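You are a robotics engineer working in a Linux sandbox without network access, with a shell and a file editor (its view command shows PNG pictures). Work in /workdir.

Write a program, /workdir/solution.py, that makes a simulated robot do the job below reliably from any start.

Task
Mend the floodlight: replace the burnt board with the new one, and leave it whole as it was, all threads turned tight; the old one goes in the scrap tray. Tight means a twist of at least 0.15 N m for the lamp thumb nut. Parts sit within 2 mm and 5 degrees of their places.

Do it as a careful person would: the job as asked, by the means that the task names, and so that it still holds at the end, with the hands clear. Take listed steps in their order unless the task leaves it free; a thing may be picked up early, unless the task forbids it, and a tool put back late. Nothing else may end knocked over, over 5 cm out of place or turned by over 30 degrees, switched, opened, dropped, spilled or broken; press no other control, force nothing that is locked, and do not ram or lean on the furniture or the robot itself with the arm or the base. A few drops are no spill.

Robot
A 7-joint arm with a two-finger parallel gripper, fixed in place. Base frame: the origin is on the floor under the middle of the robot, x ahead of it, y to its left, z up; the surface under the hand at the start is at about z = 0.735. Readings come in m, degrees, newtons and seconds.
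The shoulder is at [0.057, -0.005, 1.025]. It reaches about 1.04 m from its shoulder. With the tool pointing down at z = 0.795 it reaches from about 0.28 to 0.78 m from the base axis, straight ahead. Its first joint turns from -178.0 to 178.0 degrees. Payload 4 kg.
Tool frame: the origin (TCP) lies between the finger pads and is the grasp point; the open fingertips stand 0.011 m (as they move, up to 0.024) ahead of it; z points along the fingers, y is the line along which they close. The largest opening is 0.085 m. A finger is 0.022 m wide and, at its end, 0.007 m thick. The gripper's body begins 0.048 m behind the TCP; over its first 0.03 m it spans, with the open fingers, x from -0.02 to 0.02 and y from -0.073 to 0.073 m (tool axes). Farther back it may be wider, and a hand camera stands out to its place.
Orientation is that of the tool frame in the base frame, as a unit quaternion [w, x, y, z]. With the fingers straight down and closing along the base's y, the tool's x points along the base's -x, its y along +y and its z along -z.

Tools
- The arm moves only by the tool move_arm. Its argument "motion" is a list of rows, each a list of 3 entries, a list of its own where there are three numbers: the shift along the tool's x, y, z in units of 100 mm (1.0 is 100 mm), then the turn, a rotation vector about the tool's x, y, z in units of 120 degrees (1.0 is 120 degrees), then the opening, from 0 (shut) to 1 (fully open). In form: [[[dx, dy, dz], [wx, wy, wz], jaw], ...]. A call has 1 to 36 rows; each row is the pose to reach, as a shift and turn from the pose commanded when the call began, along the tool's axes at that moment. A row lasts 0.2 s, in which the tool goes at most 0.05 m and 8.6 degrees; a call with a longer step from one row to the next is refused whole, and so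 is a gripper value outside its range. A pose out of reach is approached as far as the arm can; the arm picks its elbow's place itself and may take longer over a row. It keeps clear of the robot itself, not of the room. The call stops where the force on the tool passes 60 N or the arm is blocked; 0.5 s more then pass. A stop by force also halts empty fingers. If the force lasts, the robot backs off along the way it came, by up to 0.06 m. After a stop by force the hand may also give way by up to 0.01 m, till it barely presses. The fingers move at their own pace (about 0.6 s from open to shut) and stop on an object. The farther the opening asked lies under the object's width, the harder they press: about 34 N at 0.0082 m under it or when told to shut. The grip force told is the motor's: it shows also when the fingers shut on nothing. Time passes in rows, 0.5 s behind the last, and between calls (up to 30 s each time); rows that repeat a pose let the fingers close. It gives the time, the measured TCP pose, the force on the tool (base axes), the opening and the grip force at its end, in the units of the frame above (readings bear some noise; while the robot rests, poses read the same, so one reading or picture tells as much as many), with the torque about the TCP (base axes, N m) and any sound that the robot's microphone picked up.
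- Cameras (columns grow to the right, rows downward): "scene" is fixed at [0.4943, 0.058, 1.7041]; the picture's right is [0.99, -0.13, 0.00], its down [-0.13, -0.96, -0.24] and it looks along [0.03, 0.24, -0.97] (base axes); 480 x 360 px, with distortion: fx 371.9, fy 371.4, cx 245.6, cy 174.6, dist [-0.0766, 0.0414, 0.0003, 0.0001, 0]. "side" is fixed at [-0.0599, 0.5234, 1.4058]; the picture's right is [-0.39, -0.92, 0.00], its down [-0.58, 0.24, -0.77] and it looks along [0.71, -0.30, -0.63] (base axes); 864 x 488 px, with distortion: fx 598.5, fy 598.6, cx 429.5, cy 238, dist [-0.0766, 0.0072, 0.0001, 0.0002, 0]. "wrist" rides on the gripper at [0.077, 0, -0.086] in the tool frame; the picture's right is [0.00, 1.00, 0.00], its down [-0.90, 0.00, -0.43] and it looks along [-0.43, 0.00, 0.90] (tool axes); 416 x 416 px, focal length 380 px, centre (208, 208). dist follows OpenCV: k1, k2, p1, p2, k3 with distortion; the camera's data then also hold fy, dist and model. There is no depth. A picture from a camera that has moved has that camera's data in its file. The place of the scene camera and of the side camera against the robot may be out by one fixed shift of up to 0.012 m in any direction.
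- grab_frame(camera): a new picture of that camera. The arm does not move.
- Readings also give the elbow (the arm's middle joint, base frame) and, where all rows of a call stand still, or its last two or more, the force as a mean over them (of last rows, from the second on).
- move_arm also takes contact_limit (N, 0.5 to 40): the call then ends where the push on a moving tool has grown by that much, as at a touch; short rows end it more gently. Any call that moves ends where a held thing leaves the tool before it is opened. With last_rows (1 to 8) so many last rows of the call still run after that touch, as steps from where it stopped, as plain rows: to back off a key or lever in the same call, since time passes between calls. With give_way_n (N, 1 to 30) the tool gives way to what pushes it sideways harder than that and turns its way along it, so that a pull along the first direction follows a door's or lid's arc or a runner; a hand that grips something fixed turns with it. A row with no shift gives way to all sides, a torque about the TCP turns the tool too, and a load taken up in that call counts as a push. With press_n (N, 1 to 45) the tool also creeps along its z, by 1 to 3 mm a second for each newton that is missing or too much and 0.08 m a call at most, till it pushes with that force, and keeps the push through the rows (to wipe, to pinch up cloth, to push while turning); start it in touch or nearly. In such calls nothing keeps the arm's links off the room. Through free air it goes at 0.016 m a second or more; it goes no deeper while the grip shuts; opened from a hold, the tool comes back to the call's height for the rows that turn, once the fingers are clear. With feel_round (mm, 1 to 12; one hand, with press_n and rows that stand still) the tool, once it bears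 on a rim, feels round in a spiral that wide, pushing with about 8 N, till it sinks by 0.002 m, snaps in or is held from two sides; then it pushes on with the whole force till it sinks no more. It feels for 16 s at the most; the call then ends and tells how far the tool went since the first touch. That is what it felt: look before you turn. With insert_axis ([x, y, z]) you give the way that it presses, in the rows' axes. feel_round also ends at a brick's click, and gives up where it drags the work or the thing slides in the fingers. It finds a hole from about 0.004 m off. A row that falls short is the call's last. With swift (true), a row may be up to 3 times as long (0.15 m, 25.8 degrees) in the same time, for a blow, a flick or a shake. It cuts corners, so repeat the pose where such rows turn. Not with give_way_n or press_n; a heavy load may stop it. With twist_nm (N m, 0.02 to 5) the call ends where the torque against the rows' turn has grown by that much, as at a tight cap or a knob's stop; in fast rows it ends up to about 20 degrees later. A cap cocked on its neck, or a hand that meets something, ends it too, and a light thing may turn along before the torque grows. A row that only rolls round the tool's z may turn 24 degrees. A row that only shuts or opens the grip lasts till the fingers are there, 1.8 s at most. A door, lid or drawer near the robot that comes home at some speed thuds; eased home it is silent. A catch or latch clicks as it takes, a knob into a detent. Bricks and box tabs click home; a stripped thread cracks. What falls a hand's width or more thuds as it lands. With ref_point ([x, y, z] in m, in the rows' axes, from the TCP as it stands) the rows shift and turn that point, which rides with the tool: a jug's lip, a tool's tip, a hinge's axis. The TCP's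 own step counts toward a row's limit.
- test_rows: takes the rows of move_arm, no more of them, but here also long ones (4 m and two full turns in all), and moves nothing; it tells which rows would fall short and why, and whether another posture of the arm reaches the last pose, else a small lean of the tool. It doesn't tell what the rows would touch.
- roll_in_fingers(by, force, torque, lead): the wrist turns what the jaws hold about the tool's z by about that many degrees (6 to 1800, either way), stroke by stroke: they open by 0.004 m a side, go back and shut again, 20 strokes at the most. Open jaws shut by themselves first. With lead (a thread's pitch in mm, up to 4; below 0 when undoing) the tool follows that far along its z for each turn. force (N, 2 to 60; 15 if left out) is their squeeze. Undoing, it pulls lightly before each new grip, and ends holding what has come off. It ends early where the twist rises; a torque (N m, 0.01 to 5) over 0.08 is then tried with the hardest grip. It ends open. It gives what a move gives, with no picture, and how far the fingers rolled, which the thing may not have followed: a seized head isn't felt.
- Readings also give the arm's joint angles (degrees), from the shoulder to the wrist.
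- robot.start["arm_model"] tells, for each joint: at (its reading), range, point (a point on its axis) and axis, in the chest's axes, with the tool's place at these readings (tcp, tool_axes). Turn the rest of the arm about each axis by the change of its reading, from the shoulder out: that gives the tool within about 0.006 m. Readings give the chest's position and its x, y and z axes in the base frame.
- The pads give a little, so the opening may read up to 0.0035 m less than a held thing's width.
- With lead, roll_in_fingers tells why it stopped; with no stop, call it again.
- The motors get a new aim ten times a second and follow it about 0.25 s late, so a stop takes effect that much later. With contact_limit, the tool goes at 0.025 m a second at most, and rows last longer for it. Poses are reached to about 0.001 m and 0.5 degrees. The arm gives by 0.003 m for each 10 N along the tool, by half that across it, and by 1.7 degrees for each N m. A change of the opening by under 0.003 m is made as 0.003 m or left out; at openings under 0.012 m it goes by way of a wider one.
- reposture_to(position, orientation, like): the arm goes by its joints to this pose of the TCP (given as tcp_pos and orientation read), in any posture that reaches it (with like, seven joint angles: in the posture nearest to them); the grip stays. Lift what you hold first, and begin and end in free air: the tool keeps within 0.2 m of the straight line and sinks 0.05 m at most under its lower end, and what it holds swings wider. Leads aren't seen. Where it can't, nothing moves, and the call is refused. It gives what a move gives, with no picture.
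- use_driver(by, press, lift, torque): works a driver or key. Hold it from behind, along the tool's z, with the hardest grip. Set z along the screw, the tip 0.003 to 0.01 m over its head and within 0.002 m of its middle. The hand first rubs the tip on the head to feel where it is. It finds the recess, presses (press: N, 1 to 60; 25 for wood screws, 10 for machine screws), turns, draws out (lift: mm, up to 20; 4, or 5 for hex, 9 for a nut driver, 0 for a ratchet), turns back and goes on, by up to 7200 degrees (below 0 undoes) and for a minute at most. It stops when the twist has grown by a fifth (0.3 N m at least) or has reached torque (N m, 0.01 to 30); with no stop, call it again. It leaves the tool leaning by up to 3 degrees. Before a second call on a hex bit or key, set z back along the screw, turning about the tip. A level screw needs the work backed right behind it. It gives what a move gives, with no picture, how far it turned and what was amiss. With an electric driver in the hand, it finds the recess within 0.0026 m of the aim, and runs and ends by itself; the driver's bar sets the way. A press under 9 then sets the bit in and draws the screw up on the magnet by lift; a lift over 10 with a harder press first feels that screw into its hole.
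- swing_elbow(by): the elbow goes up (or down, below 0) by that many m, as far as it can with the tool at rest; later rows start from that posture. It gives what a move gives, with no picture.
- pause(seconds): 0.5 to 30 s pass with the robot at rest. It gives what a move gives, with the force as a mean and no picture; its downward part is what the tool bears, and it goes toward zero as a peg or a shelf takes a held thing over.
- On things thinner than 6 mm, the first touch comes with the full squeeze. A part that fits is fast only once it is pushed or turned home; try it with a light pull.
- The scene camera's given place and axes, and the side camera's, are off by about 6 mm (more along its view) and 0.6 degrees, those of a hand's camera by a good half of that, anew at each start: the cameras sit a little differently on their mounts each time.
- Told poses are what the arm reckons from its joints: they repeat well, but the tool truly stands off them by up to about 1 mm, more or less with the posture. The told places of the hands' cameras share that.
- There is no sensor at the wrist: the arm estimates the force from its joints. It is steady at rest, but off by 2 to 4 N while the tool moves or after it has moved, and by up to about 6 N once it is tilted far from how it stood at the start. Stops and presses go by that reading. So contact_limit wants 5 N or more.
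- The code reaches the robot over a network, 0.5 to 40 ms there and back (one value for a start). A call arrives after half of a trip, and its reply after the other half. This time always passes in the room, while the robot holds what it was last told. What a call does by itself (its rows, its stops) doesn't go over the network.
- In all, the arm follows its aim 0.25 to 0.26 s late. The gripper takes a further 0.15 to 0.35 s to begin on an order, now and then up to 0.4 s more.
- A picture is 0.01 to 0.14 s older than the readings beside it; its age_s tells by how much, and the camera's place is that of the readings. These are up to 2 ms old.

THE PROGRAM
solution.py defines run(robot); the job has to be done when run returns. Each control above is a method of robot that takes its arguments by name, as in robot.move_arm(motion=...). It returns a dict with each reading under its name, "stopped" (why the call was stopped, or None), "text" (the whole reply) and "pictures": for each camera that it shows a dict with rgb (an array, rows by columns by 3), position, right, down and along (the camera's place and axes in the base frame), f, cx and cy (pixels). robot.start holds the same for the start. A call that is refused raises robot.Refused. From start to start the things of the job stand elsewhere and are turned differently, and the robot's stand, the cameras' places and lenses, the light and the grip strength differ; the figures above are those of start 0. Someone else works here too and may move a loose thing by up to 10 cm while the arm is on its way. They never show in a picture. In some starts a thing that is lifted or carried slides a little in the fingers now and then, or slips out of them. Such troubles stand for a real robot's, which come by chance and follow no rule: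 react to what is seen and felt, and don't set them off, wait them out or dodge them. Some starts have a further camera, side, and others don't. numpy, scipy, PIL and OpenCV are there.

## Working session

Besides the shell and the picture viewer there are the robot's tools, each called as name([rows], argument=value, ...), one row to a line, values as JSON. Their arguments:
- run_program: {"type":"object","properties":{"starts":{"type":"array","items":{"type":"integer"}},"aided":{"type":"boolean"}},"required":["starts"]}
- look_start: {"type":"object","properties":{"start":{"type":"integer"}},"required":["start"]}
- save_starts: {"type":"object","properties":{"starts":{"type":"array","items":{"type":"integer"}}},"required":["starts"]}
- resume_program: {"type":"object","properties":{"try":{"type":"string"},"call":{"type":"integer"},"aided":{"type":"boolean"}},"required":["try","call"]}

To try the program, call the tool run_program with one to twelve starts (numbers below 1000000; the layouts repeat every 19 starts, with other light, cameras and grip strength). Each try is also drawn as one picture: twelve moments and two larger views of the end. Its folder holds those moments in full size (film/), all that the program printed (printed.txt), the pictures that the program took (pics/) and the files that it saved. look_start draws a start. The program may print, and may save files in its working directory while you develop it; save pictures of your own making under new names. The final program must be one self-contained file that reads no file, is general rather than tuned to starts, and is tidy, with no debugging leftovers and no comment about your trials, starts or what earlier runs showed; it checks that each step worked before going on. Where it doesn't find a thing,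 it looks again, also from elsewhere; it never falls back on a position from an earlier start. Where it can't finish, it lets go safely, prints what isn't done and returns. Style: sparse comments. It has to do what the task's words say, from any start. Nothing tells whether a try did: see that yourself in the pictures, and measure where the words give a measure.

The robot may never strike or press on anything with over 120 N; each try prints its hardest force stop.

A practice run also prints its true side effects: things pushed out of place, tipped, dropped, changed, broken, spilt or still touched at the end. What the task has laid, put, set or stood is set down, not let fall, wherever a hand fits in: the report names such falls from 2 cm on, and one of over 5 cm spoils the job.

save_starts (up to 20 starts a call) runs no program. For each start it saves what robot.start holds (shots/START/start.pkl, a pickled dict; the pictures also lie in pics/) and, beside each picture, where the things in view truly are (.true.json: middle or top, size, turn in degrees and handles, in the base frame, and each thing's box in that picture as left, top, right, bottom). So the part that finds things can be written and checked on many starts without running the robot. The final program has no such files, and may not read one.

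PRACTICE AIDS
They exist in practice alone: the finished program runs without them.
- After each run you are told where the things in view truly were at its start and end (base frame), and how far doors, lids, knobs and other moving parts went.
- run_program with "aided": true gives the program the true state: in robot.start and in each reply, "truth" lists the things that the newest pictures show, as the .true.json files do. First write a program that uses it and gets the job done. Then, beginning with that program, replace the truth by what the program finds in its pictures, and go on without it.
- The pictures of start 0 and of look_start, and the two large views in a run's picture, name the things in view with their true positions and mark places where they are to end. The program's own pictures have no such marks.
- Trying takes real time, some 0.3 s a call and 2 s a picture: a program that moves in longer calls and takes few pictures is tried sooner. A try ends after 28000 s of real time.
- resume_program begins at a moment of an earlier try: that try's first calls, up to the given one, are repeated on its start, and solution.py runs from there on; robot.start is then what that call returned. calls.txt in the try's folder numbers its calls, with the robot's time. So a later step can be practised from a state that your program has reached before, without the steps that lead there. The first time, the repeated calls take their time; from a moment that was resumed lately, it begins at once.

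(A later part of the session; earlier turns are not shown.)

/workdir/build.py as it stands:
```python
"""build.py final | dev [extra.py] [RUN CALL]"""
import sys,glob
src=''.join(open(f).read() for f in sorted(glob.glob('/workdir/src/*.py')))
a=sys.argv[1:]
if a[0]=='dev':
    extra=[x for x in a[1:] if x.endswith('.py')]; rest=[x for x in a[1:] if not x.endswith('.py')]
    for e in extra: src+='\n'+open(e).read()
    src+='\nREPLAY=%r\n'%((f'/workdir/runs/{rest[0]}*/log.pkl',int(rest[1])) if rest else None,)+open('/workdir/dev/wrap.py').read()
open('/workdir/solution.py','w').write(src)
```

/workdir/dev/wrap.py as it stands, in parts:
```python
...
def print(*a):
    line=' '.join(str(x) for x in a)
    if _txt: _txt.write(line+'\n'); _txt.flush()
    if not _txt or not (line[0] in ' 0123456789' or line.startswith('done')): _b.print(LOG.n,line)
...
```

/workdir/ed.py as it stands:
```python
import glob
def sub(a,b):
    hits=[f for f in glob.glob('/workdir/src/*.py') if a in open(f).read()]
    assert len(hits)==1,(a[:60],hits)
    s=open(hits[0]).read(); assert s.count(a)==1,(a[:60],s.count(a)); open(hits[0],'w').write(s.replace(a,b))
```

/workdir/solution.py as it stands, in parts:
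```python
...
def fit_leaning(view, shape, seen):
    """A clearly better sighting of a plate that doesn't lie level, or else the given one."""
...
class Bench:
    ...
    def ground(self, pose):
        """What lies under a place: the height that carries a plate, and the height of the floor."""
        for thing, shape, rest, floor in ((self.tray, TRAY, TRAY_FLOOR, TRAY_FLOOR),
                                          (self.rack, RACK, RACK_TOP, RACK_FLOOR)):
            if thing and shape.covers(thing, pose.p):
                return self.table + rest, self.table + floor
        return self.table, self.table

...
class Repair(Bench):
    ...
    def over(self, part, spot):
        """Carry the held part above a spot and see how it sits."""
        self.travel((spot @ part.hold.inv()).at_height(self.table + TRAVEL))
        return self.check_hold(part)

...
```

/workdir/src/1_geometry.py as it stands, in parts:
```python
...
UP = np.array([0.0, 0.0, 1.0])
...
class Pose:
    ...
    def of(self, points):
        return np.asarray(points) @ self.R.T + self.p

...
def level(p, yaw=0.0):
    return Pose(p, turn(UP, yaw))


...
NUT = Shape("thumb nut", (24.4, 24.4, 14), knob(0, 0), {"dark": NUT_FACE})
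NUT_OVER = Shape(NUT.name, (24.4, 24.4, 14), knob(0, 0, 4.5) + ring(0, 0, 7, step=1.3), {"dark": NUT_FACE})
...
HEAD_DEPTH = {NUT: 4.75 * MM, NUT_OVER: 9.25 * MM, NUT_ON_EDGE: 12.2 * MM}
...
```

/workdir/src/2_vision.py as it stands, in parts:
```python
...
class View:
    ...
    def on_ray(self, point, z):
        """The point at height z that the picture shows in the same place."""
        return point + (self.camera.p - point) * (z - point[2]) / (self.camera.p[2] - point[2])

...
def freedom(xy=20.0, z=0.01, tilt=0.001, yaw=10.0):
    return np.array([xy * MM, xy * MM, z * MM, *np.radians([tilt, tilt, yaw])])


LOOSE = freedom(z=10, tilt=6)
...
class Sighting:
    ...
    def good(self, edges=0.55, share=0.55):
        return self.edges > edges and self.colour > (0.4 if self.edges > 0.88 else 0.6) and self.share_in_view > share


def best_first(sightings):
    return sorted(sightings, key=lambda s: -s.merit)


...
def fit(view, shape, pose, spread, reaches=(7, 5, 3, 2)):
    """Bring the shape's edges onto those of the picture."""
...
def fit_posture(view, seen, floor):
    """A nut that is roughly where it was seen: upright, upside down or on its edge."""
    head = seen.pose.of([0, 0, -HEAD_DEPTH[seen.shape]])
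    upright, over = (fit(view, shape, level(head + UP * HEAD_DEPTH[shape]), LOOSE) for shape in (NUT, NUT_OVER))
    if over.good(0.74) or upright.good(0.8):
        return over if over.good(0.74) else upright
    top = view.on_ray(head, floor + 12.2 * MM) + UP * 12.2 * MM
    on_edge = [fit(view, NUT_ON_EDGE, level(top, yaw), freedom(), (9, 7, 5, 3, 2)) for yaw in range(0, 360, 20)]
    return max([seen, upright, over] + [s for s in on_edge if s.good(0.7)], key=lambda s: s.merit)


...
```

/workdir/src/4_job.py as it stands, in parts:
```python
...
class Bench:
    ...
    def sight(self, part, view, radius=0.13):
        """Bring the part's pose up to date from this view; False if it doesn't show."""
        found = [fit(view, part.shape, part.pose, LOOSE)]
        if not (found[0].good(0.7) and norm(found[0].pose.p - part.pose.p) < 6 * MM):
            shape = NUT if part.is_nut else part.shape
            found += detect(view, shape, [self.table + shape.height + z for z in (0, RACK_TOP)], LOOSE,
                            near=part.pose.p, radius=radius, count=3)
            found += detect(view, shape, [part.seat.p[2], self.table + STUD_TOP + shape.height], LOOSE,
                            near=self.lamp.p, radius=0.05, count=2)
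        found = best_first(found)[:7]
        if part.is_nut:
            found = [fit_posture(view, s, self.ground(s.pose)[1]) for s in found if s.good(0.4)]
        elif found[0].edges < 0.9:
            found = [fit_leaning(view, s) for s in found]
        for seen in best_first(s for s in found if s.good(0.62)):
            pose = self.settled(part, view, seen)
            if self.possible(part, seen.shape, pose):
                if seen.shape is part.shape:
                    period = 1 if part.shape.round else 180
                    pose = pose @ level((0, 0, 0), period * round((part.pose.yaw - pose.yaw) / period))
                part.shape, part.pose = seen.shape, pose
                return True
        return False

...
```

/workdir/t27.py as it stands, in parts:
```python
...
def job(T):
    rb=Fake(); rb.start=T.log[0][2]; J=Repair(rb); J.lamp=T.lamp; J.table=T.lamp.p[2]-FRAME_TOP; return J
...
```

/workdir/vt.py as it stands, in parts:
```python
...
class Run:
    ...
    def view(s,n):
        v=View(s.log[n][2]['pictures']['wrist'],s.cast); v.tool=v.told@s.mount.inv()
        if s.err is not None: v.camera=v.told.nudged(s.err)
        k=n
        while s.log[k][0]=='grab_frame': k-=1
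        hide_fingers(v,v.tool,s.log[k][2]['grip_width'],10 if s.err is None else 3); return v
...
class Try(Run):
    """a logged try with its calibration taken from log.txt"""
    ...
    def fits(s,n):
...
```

```bash
cd /workdir && cat > t28.py <<'E'
from t27 import *
R={'up':[],'ov':[]}
for name in sorted(glob.glob('runs/01[1-4]_*'))+sorted(glob.glob('runs/009_*')):
    name=name[5:]
    try: T=Try(name)
    except Exception: continue
    J=job(T)
    for n in T.pics:
        tag=T.log[n][3]; f=T.fits(n)
        if not f or f[0][0].name!='thumb nut' or 'check_hold' in tag or 'start_thread' in tag or 'over' in tag or 'rise' in tag or 'screw' in tag: continue
        k=n-1
        if T.log[k][0]!='grab_frame' and T.log[k][2]['grip_width']<0.03: continue
        v=T.view(n); s=fit(v,NUT,f[0][1],LOOSE)
        if not s.good(0.55) or s.pose.p[2]>J.table+0.022: continue
        head=s.pose.of([0,0,-.00475])
        a=fit(v,NUT_OVER,level(head+UP*.00925),freedom(z=10)); b=fit(v,NUT_OVER,level(v.on_ray(head,J.table+.00475)+UP*.00925),freedom())
        c=fit(v,NUT,level(head+UP*.00475),freedom(z=10)); d=fit(v,NUT,level(v.on_ray(head,J.table+.00925)+UP*.00475),freedom())
        flipped=name in ('014_start56','014_start57','014_start59') and (b.edges>.66 or s.pose.p[2]<.7475)
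        R['ov' if flipped else 'up'].append([a.edges,b.edges,c.edges,d.edges,a.edges-c.edges,b.edges-d.edges])
for k in R: print(k,len(R[k])); print(np.percentile(R[k],[0,2,10,50,90,98,100],axis=0).round(2))
E
python3 t28.py
```

```text
up 159
[[ 0.42  0.17  0.65  0.59 -0.47 -0.8 ]
 [ 0.43  0.21  0.85  0.88 -0.46 -0.73]
 [ 0.46  0.25  0.88  0.91 -0.45 -0.68]
 [ 0.55  0.33  0.99  0.97 -0.43 -0.62]
 [ 0.58  0.48  1.    1.   -0.41 -0.51]
 [ 0.59  0.54  1.    1.   -0.4  -0.44]
 [ 0.59  0.57  1.    1.   -0.12 -0.18]]
ov 54
[[ 0.36  0.37  0.53  0.32 -0.2  -0.15]
 [ 0.37  0.38  0.54  0.32 -0.18 -0.12]
 [ 0.74  0.77  0.59  0.41  0.03  0.11]
 [ 0.87  0.88  0.76  0.55  0.14  0.3 ]
 [ 0.98  0.98  0.84  0.84  0.2   0.47]
 [ 1.    1.    0.88  0.88  0.26  0.51]
 [ 1.    1.    0.96  0.95  0.28  0.63]]
```

```bash
cd /workdir && python3 - <<'E'
from ed import sub
sub('''    upright, over = (fit(view, shape, level(head + UP * HEAD_DEPTH[shape]), LOOSE) for shape in (NUT, NUT_OVER))
    if over.good(0.74) or upright.good(0.8):
        return over if over.good(0.74) else upright
''','''    over = fit(view, NUT_OVER, level(head + UP * HEAD_DEPTH[NUT_OVER]), freedom(z=10))
    if over.good(0.68):
        return over
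    upright = seen if seen.shape is NUT else fit(view, NUT, level(head + UP * HEAD_DEPTH[NUT]), LOOSE)
    if upright.good(0.8):
        return upright
''')
sub('''    return max([seen, upright, over] + [s for s in on_edge if s.good(0.7)], key=lambda s: s.merit)''',
'''    return best_first([upright] + [s for s in on_edge if s.good(0.75)])[0]''')
sub('''        found = best_first(found)[:7]
        if part.is_nut:
            found = [fit_posture(view, s, self.ground(s.pose)[1]) for s in found if s.good(0.4)]
        elif found[0].edges < 0.9:
            found = [fit_leaning(view, s) for s in found]
''','''        found = best_first(found)[:7]
        if part.is_nut:
            found = [fit_posture(view, s, self.ground(s.pose)[1]) for s in found if s.good(0.42)]
        elif found[0].edges < 0.9:
            found = [fit_leaning(view, s) for s in found]
''')
E
python3 t27.py | tail -12
cat > dev/plan.json <<'E'
{"53":{"4":["far",6],"6":["far",35],"7":["far",40],"14":["up",30]},
 "56":{"4":["far",20],"6":["far",45],"10":["up",20],"13":["up",25]},
 "57":{"3":["far",60],"4":["far",120],"5":["far",90],"14":["push",50]},
 "58":{"5":["far",200],"6":["far",55],"9":["left",60],"11":["left",30]},
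 "59":{"1":["far",40],"2":["far",80],"8":["left",80],"10":["left",100],"12":["left",60]},
 "61":{"1":["far",100],"2":["up",30],"13":["up",35],"14":["left",40]}}
E
python3 build.py dev dev/inject.py && python3 -m pyflakes solution.py 2>/dev/null | head
```

```text
86 True EDGE [314.1 247.5 759.9] 137 1.0 1.07
89 True EDGE [313.9 247.5 759.9] 136 0.93 0.81
92 True EDGE [314.4 247.9 759.9] 136 0.79 1.43
94 True EDGE [314.1 247.3 759.9] 135 1.0 0.92
97 True EDGE [313.9 247.7 759.9] 136 1.0 1.02
113 True up [313.9 244.8 749.5] 0 0.94 0.03
014_start57 338 locate>look_at up [449.55 182.02 745.57] yaw 135.97 tilt 5.2 e0.77 c1.00 v1.00 0.76
{('014_start56', 'OVER'): 8, ('014_start57', 'OVER'): 12, ('014_start59', 'OVER'): 33} 205 [0.56756757 0.66666667 0.69297297 0.71171171]
```

run_program(starts=[53,56,57,58,59,61])

```text
start 53: the program ran to its end; ended at 680 s after 235 calls; force stops 0; side effects: fd burnt was dropped, not set down; picture: runs/016_start53/film.png
truly, at the start (base frame, m): new board middle [0.458, 0.596, 0.749], turned -41.0 degrees; spacer plate middle [0.506, 0.435, 0.78], turned -45.0 degrees; reflector block middle [0.506, 0.435, 0.792], turned -45.0 degrees; cover pane middle [0.506, 0.435, 0.804], turned -45.0 degrees; front frame middle [0.506, 0.435, 0.811], turned -45.0 degrees; lamp thumb nut middle [0.47, 0.47, 0.822], turned -45.0 degrees; lamp thumb nut middle [0.541, 0.4, 0.822], turned -45.0 degrees; burnt board middle [0.506, 0.435, 0.775], turned -45.0 degrees; scrap tray top [0.695, 0.304, 0.739], turned -46.0 degrees
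truly, at the end (base frame, m): new board middle [0.458, 0.597, 0.749], turned -41.0 degrees; spacer plate middle [0.407, 0.54, 0.75], turned -41.0 degrees; reflector block middle [0.311, 0.43, 0.764], turned -41.0 degrees; cover pane middle [0.359, 0.484, 0.75], turned -41.0 degrees; front frame middle [0.311, 0.43, 0.751], turned -41.0 degrees; lamp thumb nut middle [0.483, 0.273, 0.742], turned 39.0 degrees; lamp thumb nut middle [0.513, 0.243, 0.742], turned 51.0 degrees; burnt board middle [0.621, 0.38, 0.737], turned -85.0 degrees; scrap tray top [0.697, 0.302, 0.739], turned -44.0 degrees; leaflet middle [0.768, 0.578, 0.868], turned -58.0 degrees; scrap tray middle [0.697, 0.302, 0.747], turned -44.0 degrees; ribbed parts rest middle [0.389, 0.518, 0.741], turned -41.0 degrees
truly, parts that move: blue shipping box right side turns from 90 (shut) to 0 (open) degrees: 0 at the start, 0 to 0 on the way, 0 at the end; blue shipping box right back ear turns from 90 (shut) to 0 (open) degrees: 0 at the start, 0 to 0 on the way, 0 at the end; blue shipping box right lid wing turns from 90 (shut) to 0 (open) degrees: 0 at the start, 0 to 0 on the way, 0 at the end; blue shipping box right front ear turns from 90 (shut) to 0 (open) degrees: -0 at the start, -0 to -0 on the way, -0 at the end
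106 INJECT 4 ['far', 6]
108 Looking again: the cover pane slipped out of the fingers.
164 INJECT 6 ['far', 35]
166 Looking again: the spacer plate slipped out of the fingers.
195 INJECT 7 ['far', 40]
197 Looking again: the burnt board slipped out of the fingers.
233 Not done, from this step on: lay the burnt board in the scrap tray (the burnt board can't be found).

start 56: the program ran to its end; ended at 925 s after 425 calls; force stops 0; side effects: none; picture: runs/016_start56/film.png
truly, at the start (base frame, m): new board middle [0.39, 0.409, 0.749], turned -62.0 degrees; spacer plate middle [0.47, 0.258, 0.78], turned -45.0 degrees; reflector block middle [0.47, 0.258, 0.792], turned -45.0 degrees; cover pane middle [0.47, 0.258, 0.804], turned -45.0 degrees; front frame middle [0.47, 0.258, 0.811], turned -45.0 degrees; lamp thumb nut middle [0.435, 0.293, 0.822], turned -45.0 degrees; lamp thumb nut middle [0.506, 0.223, 0.822], turned -45.0 degrees; burnt board middle [0.47, 0.258, 0.775], turned -45.0 degrees; scrap tray top [0.607, 0.177, 0.739], turned -42.0 degrees; o-ring tin middle [0.202, 0.47, 0.744], turned -37.0 degrees; ribbed parts rest middle [0.297, 0.36, 0.741], turned -62.0 degrees; spare cell case middle [0.279, 0.548, 0.744], turned -49.0 degrees; blue shipping box right front ear middle [0.088, 0.483, 0.736], turned to -0.0 degrees (shut 90.0, open 0.0); blue shipping box right side middle [0.15, 0.545, 0.736], turned to 0.0 degrees (shut 90.0, open 0.0); blue shipping box right back ear middle [0.21, 0.605, 0.736], turned to 0.0 degrees (shut 90.0, open 0.0); blue shipping box right lid wing middle [0.262, 0.672, 0.736], turned to 0.0 degrees (shut 90.0, open 0.0)
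truly, at the end (base frame, m): new board middle [0.47, 0.259, 0.775], turned -45.0 degrees; spacer plate middle [0.47, 0.259, 0.78], turned -45.0 degrees; reflector block middle [0.47, 0.259, 0.792], turned -45.0 degrees; cover pane middle [0.47, 0.258, 0.804], turned -45.0 degrees; front frame middle [0.47, 0.258, 0.811], turned -45.0 degrees; lamp thumb nut middle [0.435, 0.293, 0.822], turned 51.0 degrees; lamp thumb nut middle [0.506, 0.223, 0.822], turned 47.0 degrees; burnt board middle [0.609, 0.178, 0.741], turned -131.0 degrees; scrap tray top [0.608, 0.177, 0.739], turned -42.0 degrees; scrap tray middle [0.608, 0.177, 0.747], turned -42.0 degrees; ribbed parts rest middle [0.298, 0.361, 0.741], turned -62.0 degrees; leaflet middle [0.686, 0.497, 0.868], turned -49.0 degrees
truly, parts that move: blue shipping box right front ear turns from 90 (shut) to 0 (open) degrees: -0 at the start, -0 to -0 on the way, -0 at the end; blue shipping box right side turns from 90 (shut) to 0 (open) degrees: 0 at the start, 0 to 0 on the way, 0 at the end; blue shipping box right back ear turns from 90 (shut) to 0 (open) degrees: 0 at the start, 0 to 0 on the way, 0 at the end; blue shipping box right lid wing turns from 90 (shut) to 0 (open) degrees: 0 at the start, 0 to 0 on the way, 0 at the end; blue shipping box inner wall turns from 90 (shut) to 0 (open) degrees: -0 at the start, -0 to -0 on the way, -0 at the end
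112 INJECT 4 ['far', 20]
114 Looking again: the cover pane slipped out of the fingers.
170 INJECT 6 ['far', 45]
172 Looking again: the spacer plate slipped out of the fingers.
256 INJECT 10 ['up', 20]
258 Looking again: the reflector block slipped out of the fingers.
327 INJECT 13 ['up', 25]
329 Looking again: the thumb nut slipped out of the fingers.
423 The floodlight is mended.

start 57: the program ran to its end; ended at 946 s after 410 calls; force stops 0; side effects: none; picture: runs/016_start57/film.png
truly, at the start (base frame, m): new board middle [0.463, 0.49, 0.749], turned -43.0 degrees; spacer plate middle [0.541, 0.258, 0.78], turned -45.0 degrees; reflector block middle [0.541, 0.258, 0.792], turned -45.0 degrees; cover pane middle [0.541, 0.258, 0.804], turned -45.0 degrees; front frame middle [0.541, 0.258, 0.811], turned -45.0 degrees; lamp thumb nut middle [0.506, 0.293, 0.822], turned -45.0 degrees; lamp thumb nut middle [0.576, 0.223, 0.822], turned -45.0 degrees; burnt board middle [0.541, 0.258, 0.775], turned -45.0 degrees; scrap tray top [0.722, 0.148, 0.739], turned -47.0 degrees
truly, at the end (base frame, m): new board middle [0.541, 0.258, 0.775], turned -45.0 degrees; spacer plate middle [0.541, 0.259, 0.78], turned -45.0 degrees; reflector block middle [0.54, 0.258, 0.792], turned -45.0 degrees; cover pane middle [0.541, 0.259, 0.804], turned -45.0 degrees; front frame middle [0.54, 0.258, 0.811], turned -45.0 degrees; lamp thumb nut middle [0.506, 0.293, 0.822], turned 53.0 degrees; lamp thumb nut middle [0.576, 0.223, 0.822], turned 16.0 degrees; burnt board middle [0.721, 0.149, 0.741], turned -137.0 degrees; scrap tray top [0.722, 0.149, 0.739], turned -47.0 degrees; scrap tray middle [0.722, 0.149, 0.747], turned -47.0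 degrees; ribbed parts rest middle [0.391, 0.414, 0.741], turned -43.0 degrees; leaflet middle [0.713, 0.528, 0.868], turned -46.0 degrees
truly, parts that move: blue shipping box right side turns from 90 (shut) to 0 (open) degrees: 0 at the start, 0 to 0 on the way, 0 at the end; blue shipping box right back ear turns from 90 (shut) to 0 (open) degrees: 0 at the start, 0 to 0 on the way, 0 at the end; blue shipping box right front ear turns from 90 (shut) to 0 (open) degrees: -0 at the start, -0 to -0 on the way, -0 at the end; blue shipping box right lid wing turns from 90 (shut) to 0 (open) degrees: 0 at the start, 0 to 0 on the way, 0 at the end; blue shipping box front wall turns from 90 (shut) to 0 (open) degrees: -0 at the start, -0 to -0 on the way, -0 at the end
91 INJECT 3 ['far', 60]
93 Looking again: the front frame slipped out of the fingers.
125 INJECT 4 ['far', 120]
127 Looking again: the cover pane slipped out of the fingers.
157 INJECT 5 ['far', 90]
159 Looking again: the reflector block slipped out of the fingers.
357 INJECT push thumb nut [-0.141  0.13  -0.066]
408 The floodlight is mended.

start 58: the program ran to its end; ended at 988 s after 437 calls; force stops 0; side effects: none; picture: runs/016_start58/film.png
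truly, at the start (base frame, m): new board middle [0.524, 0.519, 0.749], turned -33.0 degrees; spacer plate middle [0.576, 0.293, 0.78], turned -45.0 degrees; reflector block middle [0.576, 0.293, 0.792], turned -45.0 degrees; cover pane middle [0.576, 0.293, 0.804], turned -45.0 degrees; front frame middle [0.576, 0.293, 0.811], turned -45.0 degrees; lamp thumb nut middle [0.541, 0.329, 0.822], turned -45.0 degrees; lamp thumb nut middle [0.612, 0.258, 0.822], turned -45.0 degrees; burnt board middle [0.576, 0.293, 0.775], turned -45.0 degrees; scrap tray top [0.643, 0.116, 0.739], turned -62.0 degrees; ribbed parts rest middle [0.467, 0.431, 0.741], turned -33.0 degrees
truly, at the end (base frame, m): new board middle [0.577, 0.294, 0.775], turned -45.0 degrees; spacer plate middle [0.577, 0.293, 0.78], turned -45.0 degrees; reflector block middle [0.577, 0.293, 0.792], turned -45.0 degrees; cover pane middle [0.577, 0.293, 0.804], turned -45.0 degrees; front frame middle [0.577, 0.294, 0.811], turned -45.0 degrees; lamp thumb nut middle [0.541, 0.329, 0.822], turned 54.0 degrees; lamp thumb nut middle [0.612, 0.258, 0.822], turned 43.0 degrees; burnt board middle [0.642, 0.116, 0.741], turned -152.0 degrees; scrap tray top [0.643, 0.115, 0.739], turned -62.0 degrees; scrap tray middle [0.643, 0.115, 0.747], turned -62.0 degrees; ribbed parts rest middle [0.468, 0.431, 0.741], turned -33.0 degrees; leaflet middle [0.837, 0.48, 0.868], turned -53.0 degrees
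truly, parts that move: blue shipping box right back ear turns from 90 (shut) to 0 (open) degrees: 0 at the start, 0 to 0 on the way, 0 at the end; blue shipping box right lid wing turns from 90 (shut) to 0 (open) degrees: 0 at the start, 0 to 0 on the way, 0 at the end; blue shipping box back wall turns from 90 (shut) to 0 (open) degrees: -0 at the start, -0 to -0 on the way, -0 at the end; blue shipping box lid turns from 90 (shut) to 0 (open) degrees: -0 at the start, -0 to -0 on the way, -0 at the end
142 INJECT 6 ['far', 55]
144 Looking again: the spacer plate slipped out of the fingers.
213 INJECT 9 ['left', 60]
215 Looking again: the spacer plate slipped out of the fingers.
238 Looking again: the spacer plate sat askew in the fingers.
288 INJECT 11 ['left', 30]
290 Looking again: the cover pane slipped out of the fingers.
313 Looking again: the cover pane sat askew in the fingers.
435 The floodlight is mended.

start 59: the program ran to its end; ended at 430 s after 197 calls; force stops 0; side effects: fd nut1 on the floor; picture: runs/016_start59/film.png
truly, at the start (base frame, m): new board middle [0.396, 0.522, 0.749], turned -55.0 degrees; spacer plate middle [0.4, 0.329, 0.78], turned -45.0 degrees; reflector block middle [0.4, 0.329, 0.792], turned -45.0 degrees; cover pane middle [0.4, 0.329, 0.804], turned -45.0 degrees; front frame middle [0.4, 0.329, 0.811], turned -45.0 degrees; lamp thumb nut middle [0.364, 0.364, 0.822], turned -45.0 degrees; lamp thumb nut middle [0.435, 0.293, 0.822], turned -45.0 degrees; burnt board middle [0.4, 0.329, 0.775], turned -45.0 degrees; scrap tray top [0.585, 0.237, 0.739], turned -25.0 degrees; scrap tray middle [0.585, 0.237, 0.747], turned -25.0 degrees
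truly, at the end (base frame, m): new board middle [0.396, 0.522, 0.749], turned -55.0 degrees; spacer plate middle [0.4, 0.329, 0.78], turned -45.0 degrees; reflector block middle [0.4, 0.329, 0.792], turned -45.0 degrees; cover pane middle [0.4, 0.329, 0.804], turned -45.0 degrees; front frame middle [0.4, 0.329, 0.811], turned -45.0 degrees; lamp thumb nut middle [0.782, 0.206, 0.007], turned -82.0 degrees; lamp thumb nut middle [0.435, 0.293, 0.822], turned -45.0 degrees; burnt board middle [0.4, 0.329, 0.775], turned -45.0 degrees; scrap tray top [0.585, 0.237, 0.739], turned -25.0 degrees; ribbed parts rest middle [0.31, 0.462, 0.741], turned -55.0 degrees; scrap tray middle [0.585, 0.237, 0.747], turned -25.0 degrees; leaflet middle [0.704, 0.556, 0.868], turned -48.0 degrees; spare cell case middle [0.209, 0.619, 0.744], turned -49.0 degrees
truly, parts that move: blue shipping box right side turns from 90 (shut) to 0 (open) degrees: 0 at the start, 0 to 0 on the way, 0 at the end; blue shipping box right back ear turns from 90 (shut) to 0 (open) degrees: 0 at the start, 0 to 0 on the way, 0 at the end; blue shipping box right front ear turns from 90 (shut) to 0 (open) degrees: -0 at the start, -0 to -0 on the way, -0 at the end; blue shipping box right lid wing turns from 90 (shut) to 0 (open) degrees: 0 at the start, 0 to 0 on the way, 0 at the end
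44 INJECT 1 ['far', 40]
46 Looking again: the thumb nut slipped out of the fingers.
195 Not done, from this step on: take off the thumb nut (the thumb nut can't be gripped).

start 61: the program ran to its end; ended at 37 s after 17 calls; force stops 0; side effects: none; picture: runs/016_start61/film.png
truly, at the start (base frame, m): new board middle [0.47, 0.595, 0.749], turned -55.0 degrees; spacer plate middle [0.47, 0.4, 0.78], turned -45.0 degrees; reflector block middle [0.47, 0.4, 0.792], turned -45.0 degrees; cover pane middle [0.47, 0.4, 0.804], turned -45.0 degrees; front frame middle [0.47, 0.4, 0.811], turned -45.0 degrees; lamp thumb nut middle [0.435, 0.435, 0.822], turned -45.0 degrees; lamp thumb nut middle [0.506, 0.364, 0.822], turned -45.0 degrees; burnt board middle [0.47, 0.4, 0.775], turned -45.0 degrees; scrap tray top [0.667, 0.364, 0.739], turned -61.0 degrees; blue shipping box right front ear middle [0.088, 0.625, 0.736], turned to -0.0 degrees (shut 90.0, open 0.0); o-ring tin middle [0.202, 0.612, 0.744], turned -37.0 degrees; blue shipping box right side middle [0.15, 0.686, 0.736], turned to 0.0 degrees (shut 90.0, open 0.0); blue shipping box inner wall middle [-0.031, 0.669, 0.736], turned to -0.0 degrees (shut 90.0, open 0.0); blue shipping box wall top middle [-0.012, 0.688, 0.736], turned to -0.0 degrees (shut 90.0, open 0.0); blue shipping box front wall middle [0.007, 0.707, 0.736], turned to -0.0 degrees (shut 90.0, open 0.0); spare cell case middle [0.279, 0.689, 0.744], turned -49.0 degrees
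truly, at the end (base frame, m): new board middle [0.47, 0.595, 0.749], turned -55.0 degrees; spacer plate middle [0.47, 0.4, 0.78], turned -45.0 degrees; reflector block middle [0.47, 0.4, 0.792], turned -45.0 degrees; cover pane middle [0.47, 0.4, 0.804], turned -45.0 degrees; front frame middle [0.47, 0.4, 0.811], turned -45.0 degrees; lamp thumb nut middle [0.435, 0.435, 0.822], turned -45.0 degrees; lamp thumb nut middle [0.506, 0.364, 0.822], turned -45.0 degrees; burnt board middle [0.47, 0.4, 0.775], turned -45.0 degrees; scrap tray top [0.667, 0.364, 0.739], turned -61.0 degrees; ribbed parts rest middle [0.385, 0.534, 0.741], turned -55.0 degrees; scrap tray middle [0.667, 0.364, 0.747], turned -61.0 degrees; leaflet middle [0.746, 0.605, 0.868], turned -44.0 degrees; o-ring tin middle [0.202, 0.612, 0.744], turned -37.0 degrees; spare cell case middle [0.279, 0.689, 0.744], turned -49.0 degrees
truly, parts that move: blue shipping box right front ear turns from 90 (shut) to 0 (open) degrees: -0 at the start, -0 to -0 on the way, -0 at the end; blue shipping box right side turns from 90 (shut) to 0 (open) degrees: 0 at the start, 0 to 0 on the way, 0 at the end; blue shipping box inner wall turns from 90 (shut) to 0 (open) degrees: -0 at the start, -0 to -0 on the way, -0 at the end; blue shipping box wall top turns from 90 (shut) to 0 (open) degrees: -0 at the start, -0 to -0 on the way, -0 at the end; blue shipping box front wall turns from 90 (shut) to 0 (open) degrees: -0 at the start, -0 to -0 on the way, -0 at the end
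15 Not done, from this step on: find the things (the floodlight doesn't show clearly enough).
```

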